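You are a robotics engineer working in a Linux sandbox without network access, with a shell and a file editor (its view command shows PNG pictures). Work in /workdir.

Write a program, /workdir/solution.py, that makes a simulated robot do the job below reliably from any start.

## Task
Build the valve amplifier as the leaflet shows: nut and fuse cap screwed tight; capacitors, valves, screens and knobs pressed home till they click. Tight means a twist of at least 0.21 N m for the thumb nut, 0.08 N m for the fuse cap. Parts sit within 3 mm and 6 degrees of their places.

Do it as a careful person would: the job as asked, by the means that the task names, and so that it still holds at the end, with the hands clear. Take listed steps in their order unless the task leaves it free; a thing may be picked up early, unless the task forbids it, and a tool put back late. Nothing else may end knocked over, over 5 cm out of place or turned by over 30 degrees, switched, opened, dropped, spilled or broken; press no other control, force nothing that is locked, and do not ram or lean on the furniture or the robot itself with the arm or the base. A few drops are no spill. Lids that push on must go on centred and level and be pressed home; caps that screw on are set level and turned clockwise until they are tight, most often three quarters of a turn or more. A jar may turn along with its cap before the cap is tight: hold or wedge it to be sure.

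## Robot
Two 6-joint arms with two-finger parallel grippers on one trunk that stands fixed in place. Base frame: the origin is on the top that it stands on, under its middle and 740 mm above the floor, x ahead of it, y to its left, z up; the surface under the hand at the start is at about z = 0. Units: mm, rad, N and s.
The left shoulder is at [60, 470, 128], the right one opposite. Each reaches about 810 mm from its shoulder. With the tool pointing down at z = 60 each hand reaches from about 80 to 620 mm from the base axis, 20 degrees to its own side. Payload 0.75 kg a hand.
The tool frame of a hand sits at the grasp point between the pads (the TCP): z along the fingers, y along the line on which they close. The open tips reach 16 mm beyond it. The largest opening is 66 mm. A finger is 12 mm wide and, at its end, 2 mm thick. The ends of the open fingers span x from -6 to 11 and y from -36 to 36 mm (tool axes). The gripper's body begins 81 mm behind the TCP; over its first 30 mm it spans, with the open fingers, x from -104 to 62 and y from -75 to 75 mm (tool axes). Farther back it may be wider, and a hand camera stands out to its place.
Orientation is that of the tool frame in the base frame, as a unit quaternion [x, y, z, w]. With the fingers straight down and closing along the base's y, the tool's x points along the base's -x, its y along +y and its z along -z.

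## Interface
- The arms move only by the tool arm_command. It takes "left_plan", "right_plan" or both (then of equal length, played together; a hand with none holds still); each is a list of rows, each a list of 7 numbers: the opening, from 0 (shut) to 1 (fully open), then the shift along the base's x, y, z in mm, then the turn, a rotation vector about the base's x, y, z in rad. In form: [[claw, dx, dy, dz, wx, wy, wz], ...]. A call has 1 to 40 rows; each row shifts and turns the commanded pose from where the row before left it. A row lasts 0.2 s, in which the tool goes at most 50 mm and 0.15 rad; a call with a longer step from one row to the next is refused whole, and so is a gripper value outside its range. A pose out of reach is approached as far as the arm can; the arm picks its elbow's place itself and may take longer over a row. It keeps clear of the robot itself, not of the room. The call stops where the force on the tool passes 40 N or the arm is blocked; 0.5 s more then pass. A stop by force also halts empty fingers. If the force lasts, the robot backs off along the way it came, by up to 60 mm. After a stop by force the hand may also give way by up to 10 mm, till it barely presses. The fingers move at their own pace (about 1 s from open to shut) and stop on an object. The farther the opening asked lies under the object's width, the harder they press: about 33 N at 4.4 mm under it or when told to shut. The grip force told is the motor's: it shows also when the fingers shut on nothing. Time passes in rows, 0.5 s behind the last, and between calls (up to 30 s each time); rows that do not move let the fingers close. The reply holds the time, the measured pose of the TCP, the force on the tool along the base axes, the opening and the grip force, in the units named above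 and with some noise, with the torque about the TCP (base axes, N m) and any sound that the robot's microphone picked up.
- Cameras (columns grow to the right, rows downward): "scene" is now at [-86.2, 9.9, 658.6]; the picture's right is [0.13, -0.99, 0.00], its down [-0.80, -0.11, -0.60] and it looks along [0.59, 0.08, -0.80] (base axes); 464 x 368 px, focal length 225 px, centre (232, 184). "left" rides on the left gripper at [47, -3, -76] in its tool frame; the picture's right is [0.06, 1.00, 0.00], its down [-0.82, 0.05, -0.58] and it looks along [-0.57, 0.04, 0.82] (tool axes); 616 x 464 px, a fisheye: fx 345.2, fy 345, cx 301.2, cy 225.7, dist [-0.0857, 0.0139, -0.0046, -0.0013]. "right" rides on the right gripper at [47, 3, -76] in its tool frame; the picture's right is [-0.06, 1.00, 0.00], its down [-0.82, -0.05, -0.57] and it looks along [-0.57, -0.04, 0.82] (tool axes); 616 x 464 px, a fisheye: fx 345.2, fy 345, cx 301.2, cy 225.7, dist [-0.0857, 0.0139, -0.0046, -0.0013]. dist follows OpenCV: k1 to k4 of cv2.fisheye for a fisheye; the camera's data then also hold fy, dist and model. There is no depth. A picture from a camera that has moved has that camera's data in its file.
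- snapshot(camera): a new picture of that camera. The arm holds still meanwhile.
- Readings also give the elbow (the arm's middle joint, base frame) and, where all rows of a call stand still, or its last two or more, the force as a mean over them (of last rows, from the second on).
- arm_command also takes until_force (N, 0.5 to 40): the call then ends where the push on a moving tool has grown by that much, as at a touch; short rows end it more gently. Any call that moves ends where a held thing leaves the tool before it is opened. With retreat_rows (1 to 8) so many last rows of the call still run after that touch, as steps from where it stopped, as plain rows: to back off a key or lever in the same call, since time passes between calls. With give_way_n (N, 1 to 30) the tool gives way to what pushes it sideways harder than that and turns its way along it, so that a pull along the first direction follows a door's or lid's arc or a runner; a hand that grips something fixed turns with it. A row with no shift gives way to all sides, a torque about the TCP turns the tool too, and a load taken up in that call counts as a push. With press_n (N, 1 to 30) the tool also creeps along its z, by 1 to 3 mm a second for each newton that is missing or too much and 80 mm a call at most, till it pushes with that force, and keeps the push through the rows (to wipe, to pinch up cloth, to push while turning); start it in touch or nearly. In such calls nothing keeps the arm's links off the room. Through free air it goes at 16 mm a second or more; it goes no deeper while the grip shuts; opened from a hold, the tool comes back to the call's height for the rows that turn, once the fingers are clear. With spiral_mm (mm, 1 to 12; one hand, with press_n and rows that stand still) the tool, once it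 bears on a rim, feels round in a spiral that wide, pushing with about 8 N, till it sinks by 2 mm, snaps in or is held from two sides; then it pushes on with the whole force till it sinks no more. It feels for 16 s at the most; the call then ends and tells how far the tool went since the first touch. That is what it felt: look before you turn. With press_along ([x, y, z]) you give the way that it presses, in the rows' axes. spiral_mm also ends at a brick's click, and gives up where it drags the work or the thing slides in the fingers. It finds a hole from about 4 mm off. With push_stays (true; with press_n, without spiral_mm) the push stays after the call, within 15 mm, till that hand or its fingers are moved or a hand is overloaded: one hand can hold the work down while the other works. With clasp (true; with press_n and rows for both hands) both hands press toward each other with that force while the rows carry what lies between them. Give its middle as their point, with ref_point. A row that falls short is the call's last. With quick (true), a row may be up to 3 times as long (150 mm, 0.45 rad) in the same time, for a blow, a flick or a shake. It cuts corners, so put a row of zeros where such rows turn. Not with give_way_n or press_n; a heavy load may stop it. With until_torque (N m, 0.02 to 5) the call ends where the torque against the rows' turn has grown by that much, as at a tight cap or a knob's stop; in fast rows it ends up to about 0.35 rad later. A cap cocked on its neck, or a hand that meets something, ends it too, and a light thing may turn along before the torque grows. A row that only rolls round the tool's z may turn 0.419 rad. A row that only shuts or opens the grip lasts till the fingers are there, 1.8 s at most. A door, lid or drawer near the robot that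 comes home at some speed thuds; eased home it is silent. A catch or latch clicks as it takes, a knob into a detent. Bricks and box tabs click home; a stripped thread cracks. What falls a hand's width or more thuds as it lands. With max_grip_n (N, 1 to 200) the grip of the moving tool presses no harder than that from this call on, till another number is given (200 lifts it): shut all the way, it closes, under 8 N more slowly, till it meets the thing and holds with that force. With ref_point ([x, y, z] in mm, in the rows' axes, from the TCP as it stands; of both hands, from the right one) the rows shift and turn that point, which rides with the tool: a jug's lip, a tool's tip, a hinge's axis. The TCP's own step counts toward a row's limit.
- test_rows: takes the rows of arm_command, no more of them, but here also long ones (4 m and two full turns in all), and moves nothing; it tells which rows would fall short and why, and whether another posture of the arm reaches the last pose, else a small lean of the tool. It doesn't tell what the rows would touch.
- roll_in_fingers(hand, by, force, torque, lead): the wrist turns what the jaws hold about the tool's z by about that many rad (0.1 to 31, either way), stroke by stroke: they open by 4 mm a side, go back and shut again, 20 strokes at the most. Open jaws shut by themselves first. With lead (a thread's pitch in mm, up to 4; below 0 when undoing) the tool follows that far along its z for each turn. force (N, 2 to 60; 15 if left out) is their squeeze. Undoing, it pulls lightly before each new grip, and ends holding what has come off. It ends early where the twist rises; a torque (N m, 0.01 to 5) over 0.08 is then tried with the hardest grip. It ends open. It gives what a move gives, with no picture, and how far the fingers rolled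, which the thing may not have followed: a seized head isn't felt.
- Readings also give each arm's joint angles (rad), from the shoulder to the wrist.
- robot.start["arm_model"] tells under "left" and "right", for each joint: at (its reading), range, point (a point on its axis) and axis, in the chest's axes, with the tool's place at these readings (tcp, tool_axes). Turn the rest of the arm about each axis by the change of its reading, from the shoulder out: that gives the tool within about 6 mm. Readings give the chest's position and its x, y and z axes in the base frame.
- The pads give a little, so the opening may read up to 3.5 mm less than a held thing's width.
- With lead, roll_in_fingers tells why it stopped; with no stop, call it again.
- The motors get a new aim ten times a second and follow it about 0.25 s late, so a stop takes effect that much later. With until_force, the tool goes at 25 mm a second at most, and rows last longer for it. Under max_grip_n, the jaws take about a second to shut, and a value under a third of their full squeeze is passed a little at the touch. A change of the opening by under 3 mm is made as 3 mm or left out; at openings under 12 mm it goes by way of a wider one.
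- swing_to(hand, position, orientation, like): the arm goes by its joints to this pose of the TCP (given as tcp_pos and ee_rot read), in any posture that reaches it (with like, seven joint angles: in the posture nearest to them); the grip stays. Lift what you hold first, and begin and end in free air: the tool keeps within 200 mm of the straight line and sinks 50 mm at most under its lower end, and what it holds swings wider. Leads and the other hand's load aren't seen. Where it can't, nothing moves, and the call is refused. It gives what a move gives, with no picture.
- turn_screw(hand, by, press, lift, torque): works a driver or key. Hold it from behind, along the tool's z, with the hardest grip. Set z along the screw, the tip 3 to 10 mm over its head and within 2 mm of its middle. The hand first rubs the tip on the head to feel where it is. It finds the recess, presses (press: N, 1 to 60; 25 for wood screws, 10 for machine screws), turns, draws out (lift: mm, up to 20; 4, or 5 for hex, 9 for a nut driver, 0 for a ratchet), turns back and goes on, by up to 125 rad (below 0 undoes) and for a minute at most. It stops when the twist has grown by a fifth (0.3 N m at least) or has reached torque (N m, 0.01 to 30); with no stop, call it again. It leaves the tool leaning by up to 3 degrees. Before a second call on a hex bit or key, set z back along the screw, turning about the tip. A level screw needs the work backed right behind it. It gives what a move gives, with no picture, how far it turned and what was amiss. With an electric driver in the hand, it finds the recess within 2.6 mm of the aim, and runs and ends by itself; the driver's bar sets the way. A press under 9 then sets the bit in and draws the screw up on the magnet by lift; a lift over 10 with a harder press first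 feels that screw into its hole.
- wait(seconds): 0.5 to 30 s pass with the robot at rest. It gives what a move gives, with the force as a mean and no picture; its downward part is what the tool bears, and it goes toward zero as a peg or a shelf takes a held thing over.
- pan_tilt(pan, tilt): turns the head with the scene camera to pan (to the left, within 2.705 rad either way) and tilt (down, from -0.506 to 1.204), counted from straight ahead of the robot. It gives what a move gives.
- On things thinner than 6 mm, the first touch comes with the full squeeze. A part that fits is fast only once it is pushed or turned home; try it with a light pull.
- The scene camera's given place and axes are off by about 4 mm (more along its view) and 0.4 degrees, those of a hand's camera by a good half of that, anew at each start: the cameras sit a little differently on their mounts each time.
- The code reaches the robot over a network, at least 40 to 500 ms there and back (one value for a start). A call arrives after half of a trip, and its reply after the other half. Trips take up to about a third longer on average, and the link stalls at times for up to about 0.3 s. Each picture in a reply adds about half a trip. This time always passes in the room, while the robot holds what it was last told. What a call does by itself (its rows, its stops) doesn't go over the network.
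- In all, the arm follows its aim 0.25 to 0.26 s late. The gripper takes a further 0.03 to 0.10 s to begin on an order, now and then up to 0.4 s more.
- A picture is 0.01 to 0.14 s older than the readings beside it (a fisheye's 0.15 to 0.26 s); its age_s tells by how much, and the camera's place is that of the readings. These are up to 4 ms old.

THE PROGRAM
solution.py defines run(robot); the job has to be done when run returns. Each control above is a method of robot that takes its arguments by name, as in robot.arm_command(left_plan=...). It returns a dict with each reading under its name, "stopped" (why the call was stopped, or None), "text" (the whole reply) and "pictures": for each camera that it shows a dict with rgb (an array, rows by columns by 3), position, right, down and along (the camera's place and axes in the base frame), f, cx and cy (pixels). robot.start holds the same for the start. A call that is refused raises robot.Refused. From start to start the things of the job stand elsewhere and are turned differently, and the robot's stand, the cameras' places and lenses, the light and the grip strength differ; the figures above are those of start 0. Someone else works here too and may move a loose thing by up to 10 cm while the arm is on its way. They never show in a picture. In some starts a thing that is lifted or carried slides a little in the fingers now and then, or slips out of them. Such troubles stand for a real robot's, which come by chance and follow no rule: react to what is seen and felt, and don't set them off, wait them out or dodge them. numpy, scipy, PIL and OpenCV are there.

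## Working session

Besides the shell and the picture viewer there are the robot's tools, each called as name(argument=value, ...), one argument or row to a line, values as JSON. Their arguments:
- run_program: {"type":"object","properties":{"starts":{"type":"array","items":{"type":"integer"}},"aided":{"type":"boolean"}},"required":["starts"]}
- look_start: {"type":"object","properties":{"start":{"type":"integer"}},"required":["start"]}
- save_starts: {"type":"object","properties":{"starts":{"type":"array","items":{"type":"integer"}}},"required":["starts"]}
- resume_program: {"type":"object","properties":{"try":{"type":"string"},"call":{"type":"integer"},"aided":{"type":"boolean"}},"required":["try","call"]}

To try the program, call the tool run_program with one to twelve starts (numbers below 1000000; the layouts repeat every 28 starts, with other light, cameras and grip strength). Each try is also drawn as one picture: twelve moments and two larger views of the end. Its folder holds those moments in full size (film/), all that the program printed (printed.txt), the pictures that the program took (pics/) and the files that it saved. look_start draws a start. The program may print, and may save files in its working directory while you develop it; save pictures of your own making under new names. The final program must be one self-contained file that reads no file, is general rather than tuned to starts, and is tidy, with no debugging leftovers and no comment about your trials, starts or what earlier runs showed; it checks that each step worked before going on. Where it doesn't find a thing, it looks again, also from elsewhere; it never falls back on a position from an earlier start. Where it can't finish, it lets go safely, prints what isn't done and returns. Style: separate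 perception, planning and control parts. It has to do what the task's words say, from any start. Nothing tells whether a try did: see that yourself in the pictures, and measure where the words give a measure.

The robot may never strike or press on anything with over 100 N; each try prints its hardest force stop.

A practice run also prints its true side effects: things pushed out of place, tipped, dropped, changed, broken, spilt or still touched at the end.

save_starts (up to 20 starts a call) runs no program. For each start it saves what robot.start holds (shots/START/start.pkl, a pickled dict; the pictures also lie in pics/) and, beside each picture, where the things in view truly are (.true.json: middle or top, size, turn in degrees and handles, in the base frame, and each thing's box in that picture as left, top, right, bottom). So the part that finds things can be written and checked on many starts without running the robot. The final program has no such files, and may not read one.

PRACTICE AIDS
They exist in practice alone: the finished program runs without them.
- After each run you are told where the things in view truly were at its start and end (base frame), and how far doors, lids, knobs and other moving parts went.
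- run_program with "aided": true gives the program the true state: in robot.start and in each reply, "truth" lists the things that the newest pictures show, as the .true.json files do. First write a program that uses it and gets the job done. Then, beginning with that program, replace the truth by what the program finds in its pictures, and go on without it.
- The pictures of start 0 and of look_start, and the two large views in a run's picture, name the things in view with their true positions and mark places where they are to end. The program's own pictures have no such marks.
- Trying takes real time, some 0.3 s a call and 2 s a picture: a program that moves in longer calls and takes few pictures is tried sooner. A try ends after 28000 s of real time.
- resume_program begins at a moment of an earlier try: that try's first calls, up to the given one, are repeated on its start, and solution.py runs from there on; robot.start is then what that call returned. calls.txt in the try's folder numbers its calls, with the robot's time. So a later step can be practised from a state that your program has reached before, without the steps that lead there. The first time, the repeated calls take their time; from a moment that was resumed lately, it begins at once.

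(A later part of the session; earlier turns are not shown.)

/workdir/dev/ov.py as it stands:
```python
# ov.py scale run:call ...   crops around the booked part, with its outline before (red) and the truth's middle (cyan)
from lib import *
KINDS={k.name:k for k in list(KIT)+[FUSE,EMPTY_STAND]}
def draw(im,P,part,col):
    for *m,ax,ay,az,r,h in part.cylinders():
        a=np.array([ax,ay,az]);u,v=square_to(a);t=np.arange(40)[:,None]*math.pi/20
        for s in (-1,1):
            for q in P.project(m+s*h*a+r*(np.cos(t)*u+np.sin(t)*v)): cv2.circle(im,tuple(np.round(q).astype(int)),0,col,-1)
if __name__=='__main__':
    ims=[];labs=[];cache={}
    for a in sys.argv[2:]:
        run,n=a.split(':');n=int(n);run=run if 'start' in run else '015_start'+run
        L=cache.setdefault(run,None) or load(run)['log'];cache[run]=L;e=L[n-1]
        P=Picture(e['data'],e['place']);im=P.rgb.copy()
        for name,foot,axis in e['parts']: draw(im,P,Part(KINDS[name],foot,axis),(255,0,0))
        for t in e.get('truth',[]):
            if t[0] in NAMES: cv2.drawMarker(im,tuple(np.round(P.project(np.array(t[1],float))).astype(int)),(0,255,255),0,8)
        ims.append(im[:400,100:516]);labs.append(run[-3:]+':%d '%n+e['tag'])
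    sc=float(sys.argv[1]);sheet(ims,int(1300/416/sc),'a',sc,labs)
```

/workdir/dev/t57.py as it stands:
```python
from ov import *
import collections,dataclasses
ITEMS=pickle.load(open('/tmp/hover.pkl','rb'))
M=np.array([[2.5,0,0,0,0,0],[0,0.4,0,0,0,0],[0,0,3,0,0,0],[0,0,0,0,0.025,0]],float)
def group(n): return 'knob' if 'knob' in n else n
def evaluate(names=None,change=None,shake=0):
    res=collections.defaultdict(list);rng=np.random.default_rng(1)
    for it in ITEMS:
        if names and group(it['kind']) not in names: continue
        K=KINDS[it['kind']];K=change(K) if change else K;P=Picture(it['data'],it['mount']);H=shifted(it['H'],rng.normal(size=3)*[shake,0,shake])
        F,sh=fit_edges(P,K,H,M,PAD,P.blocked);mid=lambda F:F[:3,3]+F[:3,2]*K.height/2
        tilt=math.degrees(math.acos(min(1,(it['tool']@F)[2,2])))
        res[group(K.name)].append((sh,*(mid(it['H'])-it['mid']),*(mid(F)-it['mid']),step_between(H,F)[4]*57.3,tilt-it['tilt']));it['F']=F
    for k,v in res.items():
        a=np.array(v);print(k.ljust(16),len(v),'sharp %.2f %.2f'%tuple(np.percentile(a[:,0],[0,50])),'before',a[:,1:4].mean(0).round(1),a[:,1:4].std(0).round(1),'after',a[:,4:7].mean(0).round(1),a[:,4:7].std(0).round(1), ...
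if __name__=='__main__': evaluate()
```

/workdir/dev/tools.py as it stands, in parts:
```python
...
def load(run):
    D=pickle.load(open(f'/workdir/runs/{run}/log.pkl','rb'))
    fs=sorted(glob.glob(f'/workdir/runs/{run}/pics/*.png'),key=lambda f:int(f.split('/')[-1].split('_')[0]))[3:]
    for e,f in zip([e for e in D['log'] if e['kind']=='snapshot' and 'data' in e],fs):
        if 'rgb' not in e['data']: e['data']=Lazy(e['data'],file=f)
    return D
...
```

```bash
cd /workdir/dev; cat > t70.py <<'E'
import pickle,glob,re,collections
c=collections.Counter();ex={}
for f in glob.glob('/workdir/runs/01[45]_*/log.pkl'):
    D=pickle.load(open(f,'rb'))
    for e in D['log']:
        t=e['text'];st=e['o'].get('stopped')
        if t or st:
            k=re.sub(r'[-0-9.]+','#',(t or '')+' || '+str(st))
            c[k]+=1;ex[k]=(t,st)
for k,n in c.most_common(): print(n,ex[k])
print(D['log'][100]['o'])
E
python3 t70.py
```

```text
217 ('taken', None)
136 ("t: 561.9\nleft_tcp_pos: [180.6, -64.8, 20.5]\nleft_ee_rot: [0.707, 0.706, 0.009, 0.025]\nleft_ft_force: [-0.4, 3.6, 1.8]\nleft_mean force: [-0.21, 2.04, 1.79]\nleft_moment: [-0.05, -0.02, 0.01]\nleft_finger_gap: 46.2\nleft_grasp_force: 0.1\nleft_joint angles: [1.363, 0.777, 0.0, 1.065, -0.044, 1.269, -0.197]\nleft_elbow: [112.1, 223.0, 300.0]\nright_tcp_pos: [281.4, -465.5, 265.7]\nright_ee_rot: [0.004, 1.0, 0.022, 0.002]\nright_ft_force: [2.4, 0.6, 0.5]\nright_mean force: [2.12, 0.17, 0.48]\nright_moment: [-0.02, -0.08, -0.04]\nright_finger_gap: 22.7\nright_grasp_force: 0.0\nright_joint angles: [-0.017, -0.449, 0.0, 1.881, 0.044, 1.705, -0.003]\nright_elbow: [-17.1, -469.0, 423.9]\nleft joints allow a turn about the tool's z of: [2.793, -3.142]\nchest position: [0.1, -0.0, 128.1]\nchest axes: [[1.0, 0.0, 0.0], [0.0, 1.0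, 0.0], [0.0, 0.0, 1.0]]\nhead pan, tilt: [0.133, 0.932]", None)
107 ("t: 1602.3\nleft_tcp_pos: [283.7, 472.5, 261.7]\nleft_ee_rot: [-0.003, 1.0, 0.023, 0.003]\nleft_ft_force: [0.3, -0.9, 0.1]\nleft_mean force: [-0.3, 0.2, 0.18]\nleft_moment: [0.0, -0.02, -0.01]\nleft_finger_gap: 55.4\nleft_grasp_force: 0.1\nleft_joint angles: [0.03, -0.443, 0.0, 1.892, -0.045, 1.689, 0.028]\nleft_elbow: [-15.0, 472.2, 425.0]\nright_tcp_pos: [288.8, 116.0, 77.6]\nright_ee_rot: [-0.543, 0.82, 0.114, 0.139]\nright_ft_force: [-0.6, -3.3, -3.6]\nright_mean force: [-1.22, -3.31, -3.2]\nright_moment: [0.23, -0.05, 0.0]\nright_finger_gap: 39.4\nright_grasp_force: 0.0\nright_joint angles: [1.189, 0.819, 0.0, 0.836, 0.033, 1.127, 0.01]\nright_elbow: [157.0, -229.0, 290.1]\nright joints allow a turn about the tool's z of: [2.967, -2.967]\nchest position: [0.1, -0.0, 128.1]\nchest axes: [[1.0, 0.0, 0.0], [0.0, 1.0, 0.0], [0.0, 0.0, 1.0]]\nhead pan, tilt: [0.133, 0.932]\nstops so far: 3, the hardest at 44 N", None)
84 ("t: 1474.0\nleft_tcp_pos: [136.1, -9.3, 42.6]\nleft_ee_rot: [0.754, 0.427, -0.437, 0.24]\nleft_ft_force: [-0.4, 2.6, -0.9]\nleft_mean force: [-0.96, 2.02, 0.11]\nleft_moment: [-0.02, -0.02, 0.09]\nleft_finger_gap: 55.4\nleft_grasp_force: 0.0\nleft_joint angles: [1.105, 0.438, 0.0, 2.014, 1.609, 0.829, -2.304]\nleft_elbow: [140.9, 308.1, 373.8]\nright_tcp_pos: [278.0, -461.3, 262.2]\nright_ee_rot: [0.005, 1.0, 0.014, -0.006]\nright_ft_force: [1.0, -0.5, 0.8]\nright_mean force: [0.61, -0.28, 0.8]\nright_moment: [-0.01, 0.1, 0.01]\nright_finger_gap: 65.9\nright_grasp_force: 0.0\nright_joint angles: [0.014, -0.45, 0.0, 1.894, 0.03, 1.71, 0.026]\nright_elbow: [-17.0, -470.9, 424.0]\nleft joints allow a turn about the tool's z of: [0.698, -5.236]\nchest position: [0.1, -0.0, 128.1]\nchest axes: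 [[1.0, 0.0, 0.0], [0.0, 1.0, 0.0], [0.0, 0.0, 1.0]]\nhead pan, tilt: [0.133, 0.932]\nstops so far: 3, the hardest at 44 N", None)
75 ("t: 567.4\nleft_tcp_pos: [288.8, 472.3, 259.5]\nleft_ee_rot: [-0.01, 1.0, 0.023, 0.01]\nleft_ft_force: [4.6, 0.7, 2.4]\nleft_moment: [-0.02, -0.18, 0.0]\nleft_finger_gap: 46.2\nleft_grasp_force: 0.1\nleft_joint angles: [0.031, -0.436, 0.0, 1.895, -0.047, 1.667, 0.045]\nleft_elbow: [-12.9, 472.0, 425.0]\nright_tcp_pos: [281.4, -465.3, 265.8]\nright_ee_rot: [0.004, 1.0, 0.022, 0.002]\nright_ft_force: [2.5, -0.3, 0.1]\nright_moment: [-0.01, -0.05, -0.03]\nright_finger_gap: 22.7\nright_grasp_force: 0.1\nright_joint angles: [-0.019, -0.45, 0.0, 1.883, 0.044, 1.705, -0.003]\nright_elbow: [-17.1, -469.0, 423.9]\nleft joints allow a turn about the tool's z of: [2.967, -2.967]\nchest position: [0.1, -0.0, 128.1]\nchest axes: [[1.0, 0.0, 0.0], [0.0, 1.0, 0.0], [0.0, 0.0, 1.0]]\nhead pan, tilt: [0.133, 0.932]", None)
70 ("t: 693.3\nleft_tcp_pos: [285.6, 473.2, 259.0]\nleft_ee_rot: [-0.012, 1.0, 0.024, 0.009]\nleft_ft_force: [0.4, 1.0, 0.0]\nleft_mean force: [0.1, -0.15, 0.06]\nleft_moment: [0.04, -0.03, -0.02]\nleft_finger_gap: 46.2\nleft_grasp_force: 0.1\nleft_joint angles: [0.028, -0.445, 0.0, 1.902, -0.047, 1.67, 0.045]\nleft_elbow: [-15.9, 471.9, 424.0]\nright_tcp_pos: [394.0, -60.6, 68.7]\nright_ee_rot: [0.798, 0.601, -0.042, -0.018]\nright_ft_force: [-6.4, -1.5, 6.2]\nright_mean force: [-4.59, -0.37, 5.05]\nright_moment: [0.0, -0.28, -0.16]\nright_finger_gap: 32.3\nright_grasp_force: 0.1\nright_joint angles: [0.866, 0.738, 0.0, 0.976, 0.054, 1.501, 2.71]\nright_elbow: [218.9, -282.8, 309.9]\nright joints allow a turn about the tool's z of: [0.349, -5.76]\nchest position: [0.1, -0.0, 128.1]\nchest axes: [[1.0, 0.0, 0.0001], [0.0, 1.0, 0.0], [-0.0001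, 0.0, 1.0]]\nhead pan, tilt: [0.133, 0.932]", None)
66 ('heard: snap', None)
50 ("stopped in row 7 (right hand): the force on the tool changed by as much as was asked; the commanded pose now lies on the row's line, as far along as the tool got", "stopped in row 7 (right hand): the force on the tool changed by as much as was asked; the commanded pose now lies on the row's line, as far along as the tool got")
49 ("stopped in row 6 (left hand): the force on the tool changed by as much as was asked; the commanded pose now lies on the row's line, as far along as the tool got", "stopped in row 6 (left hand): the force on the tool changed by as much as was asked; the commanded pose now lies on the row's line, as far along as the tool got")
49 ("t: 821.8\nleft_tcp_pos: [285.6, 473.2, 259.0]\nleft_ee_rot: [-0.012, 1.0, 0.024, 0.009]\nleft_ft_force: [-0.7, -0.3, 0.4]\nleft_mean force: [-0.25, -0.12, -0.09]\nleft_moment: [-0.01, -0.01, 0.0]\nleft_finger_gap: 46.2\nleft_grasp_force: 0.0\nleft_joint angles: [0.028, -0.445, 0.0, 1.902, -0.047, 1.67, 0.044]\nleft_elbow: [-15.9, 471.9, 424.0]\nright_tcp_pos: [177.7, -58.0, 33.2]\nright_ee_rot: [0.819, -0.486, 0.252, 0.172]\nright_ft_force: [0.1, -1.6, 0.4]\nright_mean force: [-0.11, -2.43, -0.46]\nright_moment: [0.12, 0.03, 0.04]\nright_finger_gap: 54.4\nright_grasp_force: 0.1\nright_joint angles: [1.438, 0.731, 0.0, 1.234, -0.321, 1.709, -0.59]\nright_elbow: [91.9, -227.1, 311.1]\nright joints allow a turn about the tool's z of: [3.491, -2.443]\nchest position: [0.1, -0.0, 128.1]\nchest axes: [[1.0, 0.0, 0.0], [0.0, 1.0, 0.0], [0.0, 0.0, 1.0]]\nhead pan, tilt: [0.133, 0.932]\nstops so far: 2", None)
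43 ("left hand out of reach, approached as far as the arm can: row 1 (row 1: the arm would meet the robot's body; short by 4.0 mm and 0.017 rad)", None)
38 ("t: 691.9\nleft_tcp_pos: [285.7, 473.2, 259.0]\nleft_ee_rot: [-0.012, 1.0, 0.024, 0.009]\nleft_ft_force: [0.5, -0.3, -0.3]\nleft_moment: [-0.01, 0.01, 0.02]\nleft_finger_gap: 46.2\nleft_grasp_force: 0.0\nleft_joint angles: [0.028, -0.445, 0.0, 1.902, -0.047, 1.67, 0.045]\nleft_elbow: [-15.9, 471.9, 424.0]\nright_tcp_pos: [408.5, -66.3, 67.2]\nright_ee_rot: [0.797, 0.603, -0.028, -0.016]\nright_ft_force: [6.4, 6.7, 2.0]\nright_moment: [-0.15, 0.1, 0.03]\nright_finger_gap: 0.0\nright_grasp_force: 2.1\nright_joint angles: [0.843, 0.74, 0.0, 0.974, 0.044, 1.477, 2.684]\nright_elbow: [224.0, -285.9, 309.1]\nright joints allow a turn about the tool's z of: [0.349, -5.76]\nchest position: [0.1, -0.0, 128.1]\nchest axes: [[1.0, 0.0, 0.0], [0.0, 1.0, 0.0], [0.0, 0.0, 1.0]]\nhead pan, tilt: [0.133, 0.932]", None)
30 ('stopped in row 3 (right hand): the torque grew by the amount asked; the commanded pose is now the measured one', 'stopped in row 3 (right hand): the torque grew by the amount asked; the commanded pose is now the measured one')
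22 ('stopped in row 6 (left hand): the torque grew by the amount asked; the commanded pose is now the measured one', 'stopped in row 6 (left hand): the torque grew by the amount asked; the commanded pose is now the measured one')
20 ("t: 905.5\nleft_tcp_pos: [499.3, 356.5, 20.2]\nleft_ee_rot: [0.961, -0.061, 0.261, -0.059]\nleft_ft_force: [-21.1, 6.8, 20.2]\nleft_mean force: [-20.99, 6.36, 20.54]\nleft_moment: [-0.4, 0.21, -0.32]\nleft_finger_gap: 35.4\nleft_grasp_force: 0.0\nleft_joint angles: [0.367, 0.295, 0.0, 2.037, -0.693, 0.417, -2.318]\nleft_elbow: [193.9, 418.1, 398.0]\nright_tcp_pos: [280.7, -464.9, 263.7]\nright_ee_rot: [0.007, 1.0, 0.017, -0.002]\nright_ft_force: [1.0, -0.4, -0.7]\nright_mean force: [0.51, 0.05, 0.19]\nright_moment: [0.0, 0.0, 0.0]\nright_finger_gap: 54.4\nright_grasp_force: 0.1\nright_joint angles: [-0.009, -0.447, 0.0, 1.888, 0.035, 1.705, 0.01]\nright_elbow: [-16.0, -469.0, 424.1]\nleft joints allow a turn about the tool's z of: [0.698, -5.236]\nchest position: [0.1, -0.0, 128.1]\nchest axes: [[1.0, 0.0, 0.0003], [0.0, 1.0, 0.0002], [-0.0003, -0.0002, 1.0]]\nhead pan, tilt: [0.133, 0.932]\nstops so far: 2", None)
18 ("t: 827.2\nleft_tcp_pos: [285.6, 473.2, 259.0]\nleft_ee_rot: [-0.012, 1.0, 0.024, 0.009]\nleft_ft_force: [-1.0, -0.3, 0.0]\nleft_moment: [0.02, -0.02, 0.02]\nleft_finger_gap: 46.2\nleft_grasp_force: 0.0\nleft_joint angles: [0.028, -0.445, 0.0, 1.902, -0.047, 1.67, 0.044]\nleft_elbow: [-15.9, 471.9, 424.0]\nright_tcp_pos: [282.3, -464.7, 264.1]\nright_ee_rot: [0.005, 1.0, 0.017, -0.004]\nright_ft_force: [4.7, 0.1, 3.8]\nright_moment: [-0.04, 0.23, -0.01]\nright_finger_gap: 54.4\nright_grasp_force: 0.2\nright_joint angles: [-0.005, -0.438, 0.0, 1.88, 0.033, 1.709, 0.01]\nright_elbow: [-13.0, -470.3, 425.0]\nright joints allow a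 turn about the tool's z of: [2.967, -2.967]\nchest position: [0.1, -0.0, 128.1]\nchest axes: [[1.0, 0.0, 0.0], [0.0, 1.0, 0.0], [0.0, 0.0, 1.0]]\nhead pan, tilt: [0.133, 0.932]\nstops so far: 2", None)
16 ("t: 1606.2\nleft_tcp_pos: [283.7, 472.5, 261.7]\nleft_ee_rot: [-0.003, 1.0, 0.023, 0.003]\nleft_ft_force: [0.6, -0.1, -0.2]\nleft_moment: [-0.01, -0.02, -0.01]\nleft_finger_gap: 55.4\nleft_grasp_force: 0.1\nleft_joint angles: [0.03, -0.443, 0.0, 1.892, -0.045, 1.689, 0.028]\nleft_elbow: [-15.0, 472.2, 425.0]\nright_tcp_pos: [287.0, -469.2, 253.3]\nright_ee_rot: [0.005, 1.0, 0.022, -0.016]\nright_ft_force: [4.3, -0.5, 2.2]\nright_moment: [0.07, -0.24, 0.0]\nright_finger_gap: 39.4\nright_grasp_force: 0.1\nright_joint angles: [-0.035, -0.41, 0.0, 1.895, 0.044, 1.691, -0.023]\nright_elbow: [-4.9, -468.2, 427.0]\nright joints allow a turn about the tool's z of: [2.967, -2.967]\nchest position: [0.1, -0.0, 128.1]\nchest axes: [[1.0, 0.0, 0.0], [0.0, 1.0, 0.0], [0.0, 0.0, 1.0]]\nhead pan, tilt: [0.133, 0.932]\nstops so far: 3, the hardest at 44 N", None)
15 ("t: 1479.9\nleft_tcp_pos: [284.8, 472.0, 257.9]\nleft_ee_rot: [-0.002, 1.0, 0.021, -0.002]\nleft_ft_force: [0.1, 0.4, -3.6]\nleft_moment: [-0.04, -0.22, -0.05]\nleft_finger_gap: 55.4\nleft_grasp_force: 0.0\nleft_joint angles: [0.028, -0.436, 0.0, 1.899, -0.042, 1.684, 0.026]\nleft_elbow: [-13.0, 472.0, 425.1]\nright_tcp_pos: [278.0, -461.2, 262.1]\nright_ee_rot: [0.005, 1.0, 0.014, -0.006]\nright_ft_force: [1.8, -0.6, 0.6]\nright_moment: [-0.01, 0.09, 0.02]\nright_finger_gap: 65.9\nright_grasp_force: 0.1\nright_joint angles: [0.014, -0.45, 0.0, 1.894, 0.03, 1.71, 0.026]\nright_elbow: [-17.0, -470.9, 424.0]\nleft joints allow a turn about the tool's z of: [2.967, -2.967]\nchest position: [0.1, -0.0, 128.1]\nchest axes: [[1.0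, 0.0, 0.0], [0.0, 1.0, 0.0], [0.0, 0.0, 1.0]]\nhead pan, tilt: [0.133, 0.932]\nstops so far: 3, the hardest at 44 N", None)
13 ("t: 784.4\nleft_tcp_pos: [285.6, 473.2, 259.0]\nleft_ee_rot: [-0.012, 1.0, 0.024, 0.009]\nleft_ft_force: [-0.8, -0.1, -1.3]\nleft_moment: [0.01, 0.03, 0.02]\nleft_finger_gap: 46.2\nleft_grasp_force: 0.0\nleft_joint angles: [0.028, -0.445, 0.0, 1.902, -0.047, 1.67, 0.044]\nleft_elbow: [-15.9, 471.9, 424.0]\nright_tcp_pos: [412.6, -70.2, 69.5]\nright_ee_rot: [0.896, 0.443, -0.009, -0.007]\nright_ft_force: [4.5, 5.9, 2.0]\nright_moment: [-0.24, 0.08, -0.03]\nright_finger_gap: 0.0\nright_grasp_force: 12.0\nright_joint angles: [0.84, 0.703, 0.0, 1.033, 0.021, 1.417, 3.06]\nright_elbow: [220.1, -292.1, 318.9]\nright hand out of reach, approached as far as the arm can: row 1 (row 1: joint 6 at its end (1 is at the shoulder); short by 1.0 mm and 0.349 rad)\nright joints allow a turn about the tool's z of: [0.0, -6.109]\nchest position: [0.1, -0.0, 128.1]\nchest axes: [[1.0, 0.0, 0.0], [0.0, 1.0, 0.0], [0.0, 0.0, 1.0]]\nhead pan, tilt: [0.133, 0.932]\nstops so far: 2", None)
9 ('stopped in row 7 (left hand): the force on the tool passed its limit at 40 N (the readings are from after the stop); the commanded pose is now the measured one', 'stopped in row 7 (left hand): the force on the tool passed its limit at 40 N (the readings are from after the stop); the commanded pose is now the measured one')
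7 ("t: 441.2\nleft_tcp_pos: [405.4, 158.5, 101.1]\nleft_ee_rot: [0.339, 0.94, 0.043, 0.004]\nleft_ft_force: [1.0, -1.7, 0.6]\nleft_moment: [0.07, 0.18, 0.01]\nleft_finger_gap: 0.0\nleft_grasp_force: 25.8\nleft_joint angles: [0.77, 0.435, 0.0, 1.389, -0.084, 1.347, 0.096]\nleft_elbow: [190.0, 345.1, 375.0]\nright_tcp_pos: [280.0, -466.1, 264.4]\nright_ee_rot: [0.002, 1.0, 0.018, 0.0]\nright_ft_force: [-0.1, -0.5, 0.1]\nright_moment: [0.01, 0.02, -0.01]\nright_finger_gap: 52.2\nright_grasp_force: 0.1\nright_joint angles: [-0.014, -0.45, 0.0, 1.887, 0.037, 1.707, -0.007]\nright_elbow: [-17.1, -469.0, 424.1]\nleft joints allow a turn about the tool's z of: [3.142, -2.967]\nchest position: [0.1, -0.0, 128.1]\nchest axes: [[1.0, 0.0, 0.0], [0.0, 1.0, 0.0], [0.0, 0.0, 1.0]]\nhead pan, tilt: [0.133, 0.932]\nstopped in row 3 (left hand): the held thing left the tool; the commanded pose is now the measured one", 'stopped in row 3 (left hand): the held thing left the tool; the commanded pose is now the measured one')
5 ('stopped in row 6 (right hand): the force on the tool passed its limit at 40 N (the readings are from after the stop); the commanded pose is now the measured one', 'stopped in row 6 (right hand): the force on the tool passed its limit at 40 N (the readings are from after the stop); the commanded pose is now the measured one')
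3 ('heard: pop', None)
3 ('right hand out of reach, approached as far as the arm can: row 11 (row 11: the arm is stretched; short by 9.0 mm and 0.035 rad)', None)
3 ("t: 1472.6\nleft_tcp_pos: [136.8, -9.8, 43.4]\nleft_ee_rot: [0.751, 0.43, -0.439, 0.242]\nleft_ft_force: [-0.2, -0.1, 0.0]\nleft_moment: [-0.04, 0.0, 0.04]\nleft_finger_gap: 29.4\nleft_grasp_force: 33.1\nleft_joint angles: [1.105, 0.438, 0.0, 2.014, 1.621, 0.829, -2.304]\nleft_elbow: [140.9, 308.1, 373.8]\nright_tcp_pos: [277.9, -461.3, 262.2]\nright_ee_rot: [0.005, 1.0, 0.014, -0.006]\nright_ft_force: [1.0, 0.0, 0.3]\nright_moment: [0.02, 0.08, 0.04]\nright_finger_gap: 65.9\nright_grasp_force: 0.1\nright_joint angles: [0.014, -0.45, 0.0, 1.894, 0.03, 1.71, 0.026]\nright_elbow: [-17.0, -470.9, 424.0]\nleft joints allow a turn about the tool's z of: [0.698, -5.236]\nchest position: [0.1, -0.0, 128.1]\nchest axes: [[1.0, 0.0, 0.0], [0.0, 1.0, 0.0], [0.0, 0.0, 1.0]]\nhead pan, tilt: [0.133, 0.932]\nstops so far: 3, the hardest at 44 N\nstopped in row 9 (left hand): the force on the tool changed by as much as was asked; the commanded pose now lies on the row's line, as far along as the tool got", "stopped in row 9 (left hand): the force on the tool changed by as much as was asked; the commanded pose now lies on the row's line, as far along as the tool got")
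2 ('left hand out of reach, approached as far as the arm can: row 1 (row 1: the arm is stretched; short by 11.0 mm and 0.017 rad)', None)
2 ("t: 673.1\nleft_tcp_pos: [285.7, 473.2, 258.9]\nleft_ee_rot: [-0.012, 1.0, 0.024, 0.009]\nleft_ft_force: [-0.6, 0.0, 0.5]\nleft_moment: [-0.01, -0.01, 0.0]\nleft_finger_gap: 46.2\nleft_grasp_force: 0.0\nleft_joint angles: [0.028, -0.445, 0.0, 1.902, -0.047, 1.67, 0.045]\nleft_elbow: [-14.9, 472.1, 424.1]\nright_tcp_pos: [409.4, -63.0, 89.1]\nright_ee_rot: [0.963, -0.269, -0.022, -0.009]\nright_ft_force: [-0.1, -1.2, 0.9]\nright_moment: [-0.05, -0.04, 0.0]\nright_finger_gap: 0.0\nright_grasp_force: 25.4\nright_joint angles: [0.845, 0.698, 0.0, 0.974, 0.045, 1.471, -1.758]\nright_elbow: [218.0, -291.9, 319.1]\nright joints allow a turn about the tool's z of: [4.712, -1.222]\nchest position: [0.1, -0.0, 128.1]\nchest axes: [[1.0, 0.0, 0.0], [0.0, 1.0, 0.0], [0.0, 0.0, 1.0]]\nhead pan, tilt: [0.133, 0.932]\nstopped in row 3 (right hand): the held thing left the tool; the commanded pose is now the measured one", 'stopped in row 3 (right hand): the held thing left the tool; the commanded pose is now the measured one')
2 ("t: 752.6\nleft_tcp_pos: [285.6, 473.2, 259.0]\nleft_ee_rot: [-0.012, 1.0, 0.024, 0.009]\nleft_ft_force: [0.0, -1.4, 0.6]\nleft_moment: [-0.02, 0.03, 0.01]\nleft_finger_gap: 46.2\nleft_grasp_force: 0.0\nleft_joint angles: [0.028, -0.445, 0.0, 1.902, -0.047, 1.67, 0.044]\nleft_elbow: [-15.9, 471.9, 424.0]\nright_tcp_pos: [426.4, -75.3, 68.2]\nright_ee_rot: [0.76, 0.647, 0.025, -0.06]\nright_ft_force: [6.3, 4.4, 1.9]\nright_moment: [-0.16, 0.05, -0.02]\nright_finger_gap: 34.1\nright_grasp_force: 0.2\nright_joint angles: [0.78, 0.668, 0.0, 1.105, 0.12, 1.311, 2.484]\nright_elbow: [225.0, -306.2, 327.2]\nright joints allow a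 turn about the tool's z of: [0.524, -5.411]\nchest position: [0.1, -0.0, 128.1]\nchest axes: [[1.0, 0.0, 0.0], [0.0, 1.0, 0.0], [0.0, 0.0, 1.0]]\nhead pan, tilt: [0.133, 0.932]\nstops so far: 2\nstopped in row 4 (right hand): the arm was blocked (hand on something outside); the commanded pose is now the measured one", 'stopped in row 4 (right hand): the arm was blocked (hand on something outside); the commanded pose is now the measured one')
2 ("t: 892.2\nleft_tcp_pos: [406.6, 68.6, 117.9]\nleft_ee_rot: [0.438, 0.898, 0.026, 0.009]\nleft_ft_force: [-1.3, -0.1, -4.1]\nleft_moment: [-0.1, -0.1, -0.03]\nleft_finger_gap: 46.2\nleft_grasp_force: 0.1\nleft_joint angles: [0.878, 0.661, 0.0, 0.944, -0.054, 1.541, -0.028]\nleft_elbow: [208.0, 292.0, 328.1]\nright_tcp_pos: [280.7, -464.9, 263.5]\nright_ee_rot: [0.007, 1.0, 0.017, -0.002]\nright_ft_force: [-0.2, 0.2, -0.1]\nright_moment: [-0.03, 0.03, -0.01]\nright_finger_gap: 54.4\nright_grasp_force: 0.1\nright_joint angles: [-0.009, -0.447, 0.0, 1.888, 0.035, 1.705, 0.01]\nright_elbow: [-16.0, -469.0, 424.1]\nleft joints allow a turn about the tool's z of: [2.967, -2.967]\nchest position: [0.1, -0.0, 128.1]\nchest axes: [[1.0, 0.0, 0.0], [0.0, 1.0, 0.0], [0.0, 0.0, 1.0]]\nhead pan, tilt: [0.133, 0.932]\nstops so far: 2", None)
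2 ("t: 889.6\nleft_tcp_pos: [405.3, 66.5, 76.0]\nleft_ee_rot: [0.44, 0.897, 0.018, 0.026]\nleft_ft_force: [-5.9, 5.8, 6.2]\nleft_mean force: [0.48, -0.28, 11.56]\nleft_moment: [-0.21, -0.12, 0.01]\nleft_finger_gap: 28.3\nleft_grasp_force: 33.2\nleft_joint angles: [0.883, 0.653, 0.0, 1.101, -0.056, 1.354, -0.019]\nleft_elbow: [205.9, 293.1, 330.0]\nright_tcp_pos: [280.7, -464.9, 263.5]\nright_ee_rot: [0.007, 1.0, 0.017, -0.002]\nright_ft_force: [1.1, 0.1, 0.7]\nright_mean force: [0.88, 0.04, 0.08]\nright_moment: [0.05, -0.02, -0.01]\nright_finger_gap: 54.4\nright_grasp_force: 0.1\nright_joint angles: [-0.009, -0.447, 0.0, 1.888, 0.035, 1.705, 0.01]\nright_elbow: [-16.0, -469.0, 424.1]\nleft joints allow a turn about the tool's z of: [2.967, -2.967]\nthe left tool went since the first touch: [-7.3, 5.2, -4.0]\nchest position: [0.1, -0.0, 128.1]\nchest axes: [[1.0, 0.0, 0.0001], [0.0, 1.0, 0.0], [-0.0001, 0.0, 1.0]]\nhead pan, tilt: [0.133, 0.932]\nstops so far: 2", None)
2 ("t: 1212.3\nleft_tcp_pos: [285.7, 482.9, 251.2]\nleft_ee_rot: [-0.002, 1.0, 0.026, -0.006]\nleft_ft_force: [1.3, -0.5, 0.5]\nleft_moment: [0.0, 0.19, 0.01]\nleft_finger_gap: 45.1\nleft_grasp_force: 0.1\nleft_joint angles: [-0.01, -0.429, 0.0, 1.916, -0.052, 1.667, -0.01]\nleft_elbow: [-10.9, 468.9, 426.2]\nright_tcp_pos: [189.2, -61.5, 50.4]\nright_ee_rot: [0.772, -0.474, -0.367, -0.211]\nright_ft_force: [0.9, 3.4, -0.8]\nright_moment: [0.09, -0.17, -0.15]\nright_finger_gap: 24.5\nright_grasp_force: 32.8\nright_joint angles: [0.935, 0.274, 0.0, 2.128, 1.299, 0.805, -2.103]\nright_elbow: [142.0, -358.0, 401.0]\nright joints allow a turn about the tool's z of: [5.061, -0.873]\nchest position: [0.1, -0.0, 128.1]\nchest axes: [[1.0, 0.0, 0.0], [0.0, 1.0, 0.0], [0.0, 0.0, 1.0]]\nhead pan, tilt: [0.133, 0.932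]\nstops so far: 3, the hardest at 44 N\nstopped in row 6 (right hand): the force on the tool changed by as much as was asked; the commanded pose now lies on the row's line, as far along as the tool got", "stopped in row 6 (right hand): the force on the tool changed by as much as was asked; the commanded pose now lies on the row's line, as far along as the tool got")
1 ('the right tool went since the first touch: [-3.4, -3.3, -3.3] | stopped in row 5 (right hand): it sank and bears again, or is held from two sides; the commanded pose is now the measured one', 'stopped in row 5 (right hand): it sank and bears again, or is held from two sides; the commanded pose is now the measured one')
1 ('right hand out of reach, approached as far as the arm can: row 1 (row 1: joint 5 at its end (1 is at the shoulder); short by 9.0 mm and 0.052 rad)', None)
1 ("t: 200.2\nleft_tcp_pos: [286.0, 476.7, 257.0]\nleft_ee_rot: [-0.008, 1.0, 0.022, 0.005]\nleft_ft_force: [0.8, -0.5, 0.6]\nleft_moment: [-0.05, 0.15, -0.03]\nleft_finger_gap: 37.8\nleft_grasp_force: 0.1\nleft_joint angles: [0.01, -0.442, 0.0, 1.906, -0.045, 1.669, 0.021]\nleft_elbow: [-14.0, 471.1, 425.1]\nright_tcp_pos: [181.2, -61.8, 16.5]\nright_ee_rot: [-0.485, 0.874, 0.004, -0.02]\nright_ft_force: [2.0, 3.3, 1.7]\nright_moment: [-0.12, 0.07, -0.05]\nright_finger_gap: 26.1\nright_grasp_force: 33.2\nright_joint angles: [1.265, 0.424, 0.0, 1.714, 0.04, 1.03, 0.232]\nright_elbow: [113.0, -300.9, 377.1]\nright joints allow a turn about the tool's z of: [2.793, -3.142]\nchest position: [0.1, -0.0, 128.1]\nchest axes: [[1.0, 0.0, 0.0], [0.0, 1.0, 0.0], [0.0, 0.0, 1.0]]\nhead pan, tilt: [0.133, 0.932]\nstopped in row 7 (right hand): the force on the tool changed by as much as was asked; the commanded pose now lies on the row's line,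 as far along as the tool got", "stopped in row 7 (right hand): the force on the tool changed by as much as was asked; the commanded pose now lies on the row's line, as far along as the tool got")
1 ("t: 240.1\nleft_tcp_pos: [412.8, 150.3, 101.7]\nleft_ee_rot: [0.377, 0.926, 0.016, 0.019]\nleft_ft_force: [-0.2, 1.1, -0.3]\nleft_mean force: [-1.84, 1.85, 10.1]\nleft_moment: [-0.1, -0.18, -0.03]\nleft_finger_gap: 26.6\nleft_grasp_force: 33.4\nleft_joint angles: [0.754, 0.436, 0.0, 1.381, -0.045, 1.302, -0.007]\nleft_elbow: [191.9, 346.0, 375.1]\nright_tcp_pos: [279.8, -466.1, 264.4]\nright_ee_rot: [0.002, 1.0, 0.018, -0.002]\nright_ft_force: [0.2, -0.8, 1.0]\nright_mean force: [1.72, 0.2, 0.17]\nright_moment: [0.01, 0.12, -0.03]\nright_finger_gap: 52.2\nright_grasp_force: 0.0\nright_joint angles: [-0.014, -0.449, 0.0, 1.887, 0.037, 1.709, -0.007]\nright_elbow: [-17.1, -469.0, 424.1]\nleft joints allow a turn about the tool's z of: [2.967, -2.967]\nthe left tool went since the first touch: [2.3, -3.2, -4.3]\nchest position: [0.1, -0.0, 128.1]\nchest axes: [[1.0, 0.0, 0.0], [0.0, 1.0, 0.0], [0.0, 0.0, 1.0]]\nhead pan, tilt: [0.133, 0.932]\nstopped in row 5 (left hand): it sank and bears again, or is held from two sides; the commanded pose is now the measured one", 'stopped in row 5 (left hand): it sank and bears again, or is held from two sides; the commanded pose is now the measured one')
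1 ("t: 533.6\nleft_tcp_pos: [285.5, 473.1, 261.3]\nleft_ee_rot: [-0.013, 1.0, 0.023, 0.01]\nleft_ft_force: [0.4, -0.2, 0.3]\nleft_mean force: [1.45, -0.04, 0.15]\nleft_moment: [0.03, 0.18, 0.0]\nleft_finger_gap: 44.3\nleft_grasp_force: 0.1\nleft_joint angles: [0.026, -0.447, 0.0, 1.895, -0.047, 1.676, 0.047]\nleft_elbow: [-16.0, 471.9, 424.1]\nright_tcp_pos: [411.2, -68.0, 74.8]\nright_ee_rot: [-0.376, 0.926, 0.026, 0.001]\nright_ft_force: [1.3, 0.9, 2.4]\nright_mean force: [1.84, 1.19, 9.9]\nright_moment: [-0.06, -0.04, -0.01]\nright_finger_gap: 4.8\nright_grasp_force: 19.0\nright_joint angles: [0.834, 0.672, 0.0, 1.072, 0.047, 1.375, 0.054]\nright_elbow: [217.1, -296.9, 326.0]\nright joints allow a turn about the tool's z of: [2.967, -2.967]\nthe right tool went since the first touch: [-2.7, -4.3, -16.9]\nchest position: [0.1, -0.0, 128.1]\nchest axes: [[1.0, 0.0, 0.0], [0.0, 1.0, 0.0], [0.0, 0.0, 1.0]]\nhead pan, tilt: [0.133, 0.932]\nstopped in row 5 (right hand): it sank and bears again, or is held from two sides; the commanded pose is now the measured one", 'stopped in row 5 (right hand): it sank and bears again, or is held from two sides; the commanded pose is now the measured one')
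1 ("t: 819.5\nleft_tcp_pos: [285.6, 473.2, 259.0]\nleft_ee_rot: [-0.012, 1.0, 0.024, 0.009]\nleft_ft_force: [-0.4, 0.1, 0.0]\nleft_moment: [0.05, 0.01, -0.02]\nleft_finger_gap: 46.2\nleft_grasp_force: 0.0\nleft_joint angles: [0.028, -0.445, 0.0, 1.902, -0.047, 1.67, 0.044]\nleft_elbow: [-15.9, 471.9, 424.0]\nright_tcp_pos: [177.8, -57.8, 33.0]\nright_ee_rot: [0.82, -0.486, 0.251, 0.171]\nright_ft_force: [-1.2, -9.9, 0.0]\nright_moment: [0.22, -0.08, 0.1]\nright_finger_gap: 28.5\nright_grasp_force: 33.5\nright_joint angles: [1.438, 0.731, 0.0, 1.234, -0.323, 1.707, -0.59]\nright_elbow: [91.9, -227.1, 311.1]\nright joints allow a turn about the tool's z of: [3.665, -2.443]\nchest position: [0.1, -0.0, 128.1]\nchest axes: [[1.0, 0.0, 0.0], [0.0, 1.0, 0.0], [0.0, 0.0, 1.0]]\nhead pan, tilt: [0.133, 0.932]\nstops so far: 2\nstopped in row 7 (right hand): the force on the tool changed by as much as was asked; the commanded pose now lies on the row's line, as far along as the tool got", "stopped in row 7 (right hand): the force on the tool changed by as much as was asked; the commanded pose now lies on the row's line, as far along as the tool got")
1 ("t: 906.5\nleft_tcp_pos: [500.1, 356.7, 20.6]\nleft_ee_rot: [0.962, -0.058, 0.262, -0.056]\nleft_ft_force: [1.6, -0.9, -1.4]\nleft_mean force: [-27.69, 7.59, 27.99]\nleft_moment: [-0.03, -0.02, 0.03]\nleft_finger_gap: 36.2\nleft_grasp_force: 0.0\nleft_joint angles: [0.363, 0.293, 0.0, 2.035, -0.681, 0.414, -2.323]\nleft_elbow: [194.9, 419.0, 397.9]\nright_tcp_pos: [280.6, -465.0, 263.7]\nright_ee_rot: [0.007, 1.0, 0.017, -0.002]\nright_ft_force: [0.0, 0.2, 0.5]\nright_mean force: [0.68, -1.01, 0.04]\nright_moment: [0.0, 0.03, 0.0]\nright_finger_gap: 54.4\nright_grasp_force: 0.1\nright_joint angles: [-0.009, -0.447, 0.0, 1.888, 0.035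, 1.705, 0.01]\nright_elbow: [-16.0, -469.0, 424.1]\nleft joints allow a turn about the tool's z of: [0.698, -5.411]\nchest position: [0.1, -0.0, 128.1]\nchest axes: [[1.0, -0.0001, 0.0], [0.0001, 1.0, 0.0], [0.0, 0.0, 1.0]]\nhead pan, tilt: [0.133, 0.932]\nstops so far: 3, the hardest at 44 N\nstopped in row 3 (left hand): the force on the tool passed its limit at 44 N (the readings are from after the stop); the commanded pose is now the measured one", 'stopped in row 3 (left hand): the force on the tool passed its limit at 44 N (the readings are from after the stop); the commanded pose is now the measured one')
1 ("t: 1183.0\nleft_tcp_pos: [347.5, 121.5, 68.4]\nleft_ee_rot: [0.432, 0.902, 0.007, 0.023]\nleft_ft_force: [0.8, -3.9, 8.6]\nleft_mean force: [-0.95, 1.01, 10.67]\nleft_moment: [-0.24, 0.13, 0.14]\nleft_finger_gap: 27.0\nleft_grasp_force: 33.1\nleft_joint angles: [0.895, 0.386, 0.0, 1.581, -0.035, 1.14, 0.016]\nleft_elbow: [164.9, 339.0, 384.0]\nright_tcp_pos: [278.9, -466.3, 263.5]\nright_ee_rot: [0.007, 1.0, 0.016, -0.012]\nright_ft_force: [-0.1, 0.2, 0.0]\nright_mean force: [0.03, 0.0, 0.0]\nright_moment: [0.0, -0.01, -0.02]\nright_finger_gap: 53.1\nright_grasp_force: 0.1\nright_joint angles: [-0.012, -0.44, 0.0, 1.883, 0.033, 1.723, 0.007]\nright_elbow: [-13.8, -469.1, 425.0]\nleft joints allow a turn about the tool's z of: [2.967, -2.967]\nthe left tool went since the first touch: [-1.0, 2.0, -1.8]\nchest position: [0.1, -0.0, 128.1]\nchest axes: [[1.0, 0.0, 0.0001], [0.0, 1.0, 0.0], [-0.0001, 0.0, 1.0]]\nhead pan, tilt: [0.133, 0.932]\nstops so far: 3, the hardest at 44 N", None)
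1 ("t: 1598.9\nleft_tcp_pos: [283.7, 472.5, 261.7]\nleft_ee_rot: [-0.003, 1.0, 0.023, 0.003]\nleft_ft_force: [0.1, 0.4, 0.1]\nleft_mean force: [0.12, 0.01, 0.03]\nleft_moment: [-0.02, -0.02, -0.02]\nleft_finger_gap: 55.4\nleft_grasp_force: 0.0\nleft_joint angles: [0.03, -0.443, 0.0, 1.892, -0.045, 1.689, 0.028]\nleft_elbow: [-15.0, 472.2, 425.0]\nright_tcp_pos: [285.1, 124.2, 58.0]\nright_ee_rot: [-0.539, 0.817, 0.127, 0.159]\nright_ft_force: [2.2, 7.1, 8.7]\nright_mean force: [0.62, 1.48, 10.99]\nright_moment: [0.21, -0.15, 0.06]\nright_finger_gap: 21.3\nright_grasp_force: 32.7\nright_joint angles: [1.203, 0.82, 0.0, 0.911, 0.024, 1.002, 0.028]\nright_elbow: [153.9, -226.8, 289.2]\nright joints allow a turn about the tool's z of: [2.967, -2.967]\nthe right tool went since the first touch: [-2.0, -3.0, -0.1]\nchest position: [0.1, -0.0, 128.1]\nchest axes: [[1.0, 0.0, 0.0001], [0.0, 1.0, 0.0], [-0.0001, 0.0, 1.0]]\nhead pan, tilt: [0.133, 0.932]\nstops so far: 3, the hardest at 44 N", None)
1 ('stopped in row 10 (left hand): the held thing left the tool; the commanded pose is now the measured one', 'stopped in row 10 (left hand): the held thing left the tool; the commanded pose is now the measured one')
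1 ('the right tool went since the first touch: [-0.2, -0.1, -1.0]', None)
1 ('the left tool went since the first touch: [0.7, 6.0, -0.4]', None)
{'stopped': None, 't': 204.8, 'left_tcp_pos': [280.7, 470.9, 261.8], 'left_ee_rot': [0.022, 1.0, -0.003, 0.002], 'left_ft_force': [3.3, -1.0, 1.3], 'left_mean force': [2.98, -0.02, 1.32], 'left_moment': [-0.03, -0.05, 0.03], 'left_finger_gap': 38.0, 'left_grasp_force': 0.1, 'left_joint angles': [-0.009, -0.452, 0.0, 1.897, 0.005, 1.693, -0.052], 'right_tcp_pos': [327.5, -331.2, 20.3], 'right_ee_rot': [-0.491, 0.871, -0.001, 0.004], 'right_ft_force': [0.8, 0.2, 3.1], 'right_mean force': [1.25, 0.34, 2.72], 'right_moment': [-0.06, 0.16, -0.03], 'right_finger_gap': 0.0, 'right_grasp_force': 23.9, 'right_joint angles': [0.478, 0.066, 0.0, 2.25, -0.002, 0.817, -0.546], "right joints allow a turn about the tool's z of": [3.491, -2.443], 'head pan, tilt': [0.124, 1.154]}
```

```bash
cd /workdir/dev; cat o0.txt; grep -B5 -A1 "pop" /workdir/runs/015_*/notes.txt -h | grep -v settled | cut -c1-130 | sed -E 's/ +/ /g'; grep -B4 -A6 "left the tool" /workdir/runs/015_*/notes.txt -h | cut -c1-130| sed -E 's/ +/ /g'; cat t55.py | head -30; grep -n "mount" t56.py t57.py | cut -c1-220
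```

```text
008_start0 25s err 2.4/4.2 black valve fit 0.50 err 4.2 way 0.68
008_start25 30s err 1.7/2.4 
009_start15 25s err 2.5/3.9 
009_start9 24s err 2.8/3.6 
009_start23 27s err 6.1/7.8 
009_start2 27s err 2.2/4.4 
009_start7 35s err 7.7/12.2 valve screen fit 0.76 err 11.5 way 0.18; valve screen fit 0.70 err 12.2 way 0.42; red valve fit 0.43 err 11.0 way 3.53
MB 198
008_start12 29s err 4.0/5.7 valve screen fit 0.33 err 4.5 way 1.18
009_start1 25s err 2.7/4.5 
009_start22 28s err 3.1/6.4 green valve fit 0.40 err 6.4 way 2.15
[550 1019s] push 8 [-0.4 0.1 1.2] [-0.2 -0.2] [ 0.2 -0.5 12.7] 17.90
[551 1021s] push 14 [-0.4 0. 1.1] [-0.1 -0.1] [-0.3 -0.6 19.2] 17.90
[552 1022s] heard: snap
[552 1022s] push 20 [ 0.1 -0. 0.3] [-0.3 -0.1] [ 5.8 -12.3 26.1] 17.90
[553 1024s] push 26 [-0.6 -0.1 -2. ] [-0.4 0.1] [ 5.6 -11.9 28. ] 17.70
[554 1026s] heard: pop
[554 1026s] push 32 [-3. -1.5 -7.6] [0.5 0.2] [-2.7 5.4 27.3] 16.70
--
[600 1114s] push 8 [-0.3 -0.5 1.9] [-0.2 -0.2] [ 2.2 -3.5 11.8] 27.90
[601 1116s] heard: snap
[601 1116s] push 14 [-0.6 -0.5 0.3] [-0.1 -0.1] [ 3.4 -6. 19.9] 27.90
[602 1118s] push 20 [-2.8 -1.8 -5.1] [0.3 0.2] [ 4.6 -6.6 18. ] 27.90
[603 1120s] push 26 [ -4.9 -3. -10.6] [1.2 0.7] [ 6. -9.6 18.3] 27.90
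[604 1122s] heard: pop
[604 1122s] push 32 [-13.6 -7.8 -23.1] [3.5 2. ] [ 1.1 -2.4 16.6] 24.50
--
[373 786s] down [ 2.3 -2.4 -1.5] [-0.5 0.3] [ -5.7 -10.3 26.1] 28.10
[374 788s] push 8 [ 3.6 -3.4 -10. ] [-1. 0.5] [ 6.3 7. 32.5] 28.50
[375 791s] push 14 [ 3.7 -3.4 -10.1] [-1.1 0.8] [ 2.6 0.7 35.4] 28.10
[376 792s] stopped in row 4 (right hand): the force on the tool passed its limit at 43 N (the readings are from after the stop
[376 792s] push 20 [ 3.4 -3.6 -10. ] [-1.1 0.7] [1.4 1.4 1.3] 28.10
[377 794s] heard: pop
[379 797s] heard: snap
[169 358s] rolled 37.80 twist -0.19 [ 0.2 -0.9 2.7] [-9.2 1. 82.5] 23.80
[169 358s] gap 23.80 of 28
[170 360s] stopped in row 5 (left hand): the torque grew by the amount asked; the commanded pose is now the measured one
[170 360s] slow 0.10 by 0.039 twist -0.02 [ 1.4 -2. 0.2] [-9.4 1.5 82.6] 23.40
[171 364s] stopped in row 10 (left hand): the held thing left the tool; the commanded pose is now the measured one
[171 364s] slow 0.15 by 0.174 twist 0.02 [ 1.7 -1.6 1.1] [-14.5 10.9 83.1] 0.00
[172 367s] slow 0.20 by 0.234 twist 0.06 [ 4.3 -3. 2. ] [-15.6 11.9 82.9] 0.00
[172 367s] TROUBLE the hand has wandered
[180 384s] search thumb nut 150 []
[209 440s] search thumb nut 2000 []
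[209 440s] NONE TO BE SEEN
from lib import *
import glob
S=sorted(int(d.split('/')[-1]) for d in glob.glob('/workdir/shots/*'));R=np.load('/tmp/casts.npy')
g=np.stack(np.meshgrid(np.arange(100,420,8.),np.arange(-420,420,8.),[0]),-1).reshape(-1,3);out=[]
for s in S[int(sys.argv[1])::2]:
    st=pickle.load(open(f'/workdir/shots/{s}/start.pkl','rb'));d=st['pictures']['scene']
    tr=[t for t in json.load(open(f'/workdir/shots/{s}/pics/000_scene.true.json'))['things'] if 'chassis' in t['name']][0]
    b=white_balance(Picture(d),g);P=Picture(d,None,b);F=find_chassis(P)
    if F is None: print(s,'NONE');continue
    C=Calibration();C.new_chassis_place(F);room=Room(C,find_leaflet(P,F))
    spots=room.cells[::4,::4].reshape(-1,3)+UP*10;spots=spots[room.in_work_area(spots)&(np.abs(spots[:,0]-350)<320)&(room.from_furniture(spots)>12)]
    row=[s,np.linalg.norm(F[:2,3]-tr['centre'][:2]),(math.degrees(math.atan2(F[1,0],F[0,0]))-tr.get('yaw',tr.get('turn',0))+180)%360-180]
    for k,c in enumerate(SIDES):
        Q=Picture(st['pictures'][c]);Q.block_fingers(Q.place@inverse(C.mounts[c]),66);pts=spots[~room.hidden(Q.eye,spots)&(room.from_furniture(spots)>25)]
        row+=[Q.sees(pts).sum(),0.65-np.log(white_balance(Q,pts)[0])/0.55-R[(R[:,0]==s)&(R[:,1]==k+1),2][0]]
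    out.append(row)
o=np.array(out);print(np.nanpercentile(o[:,1:],[0,5,50,95,100],axis=0));print(o[np.argsort(-o[:,1])[:3]])
t56.py:22:        tool=cam@inverse(e['mount'])
t56.py:23:        items.append(dict(run=run,i=i+1,data=dict(e['data'],rgb=P.rgb),mount=e['mount'],kind=K.name,H=H,mid=carry(inverse(tool),mid),tilt=t[2],tool=tool,gap=e['gap']))
t57.py:10:        K=KINDS[it['kind']];K=change(K) if change else K;P=Picture(it['data'],it['mount']);H=shifted(it['H'],rng.normal(size=3)*[shake,0,shake])
```

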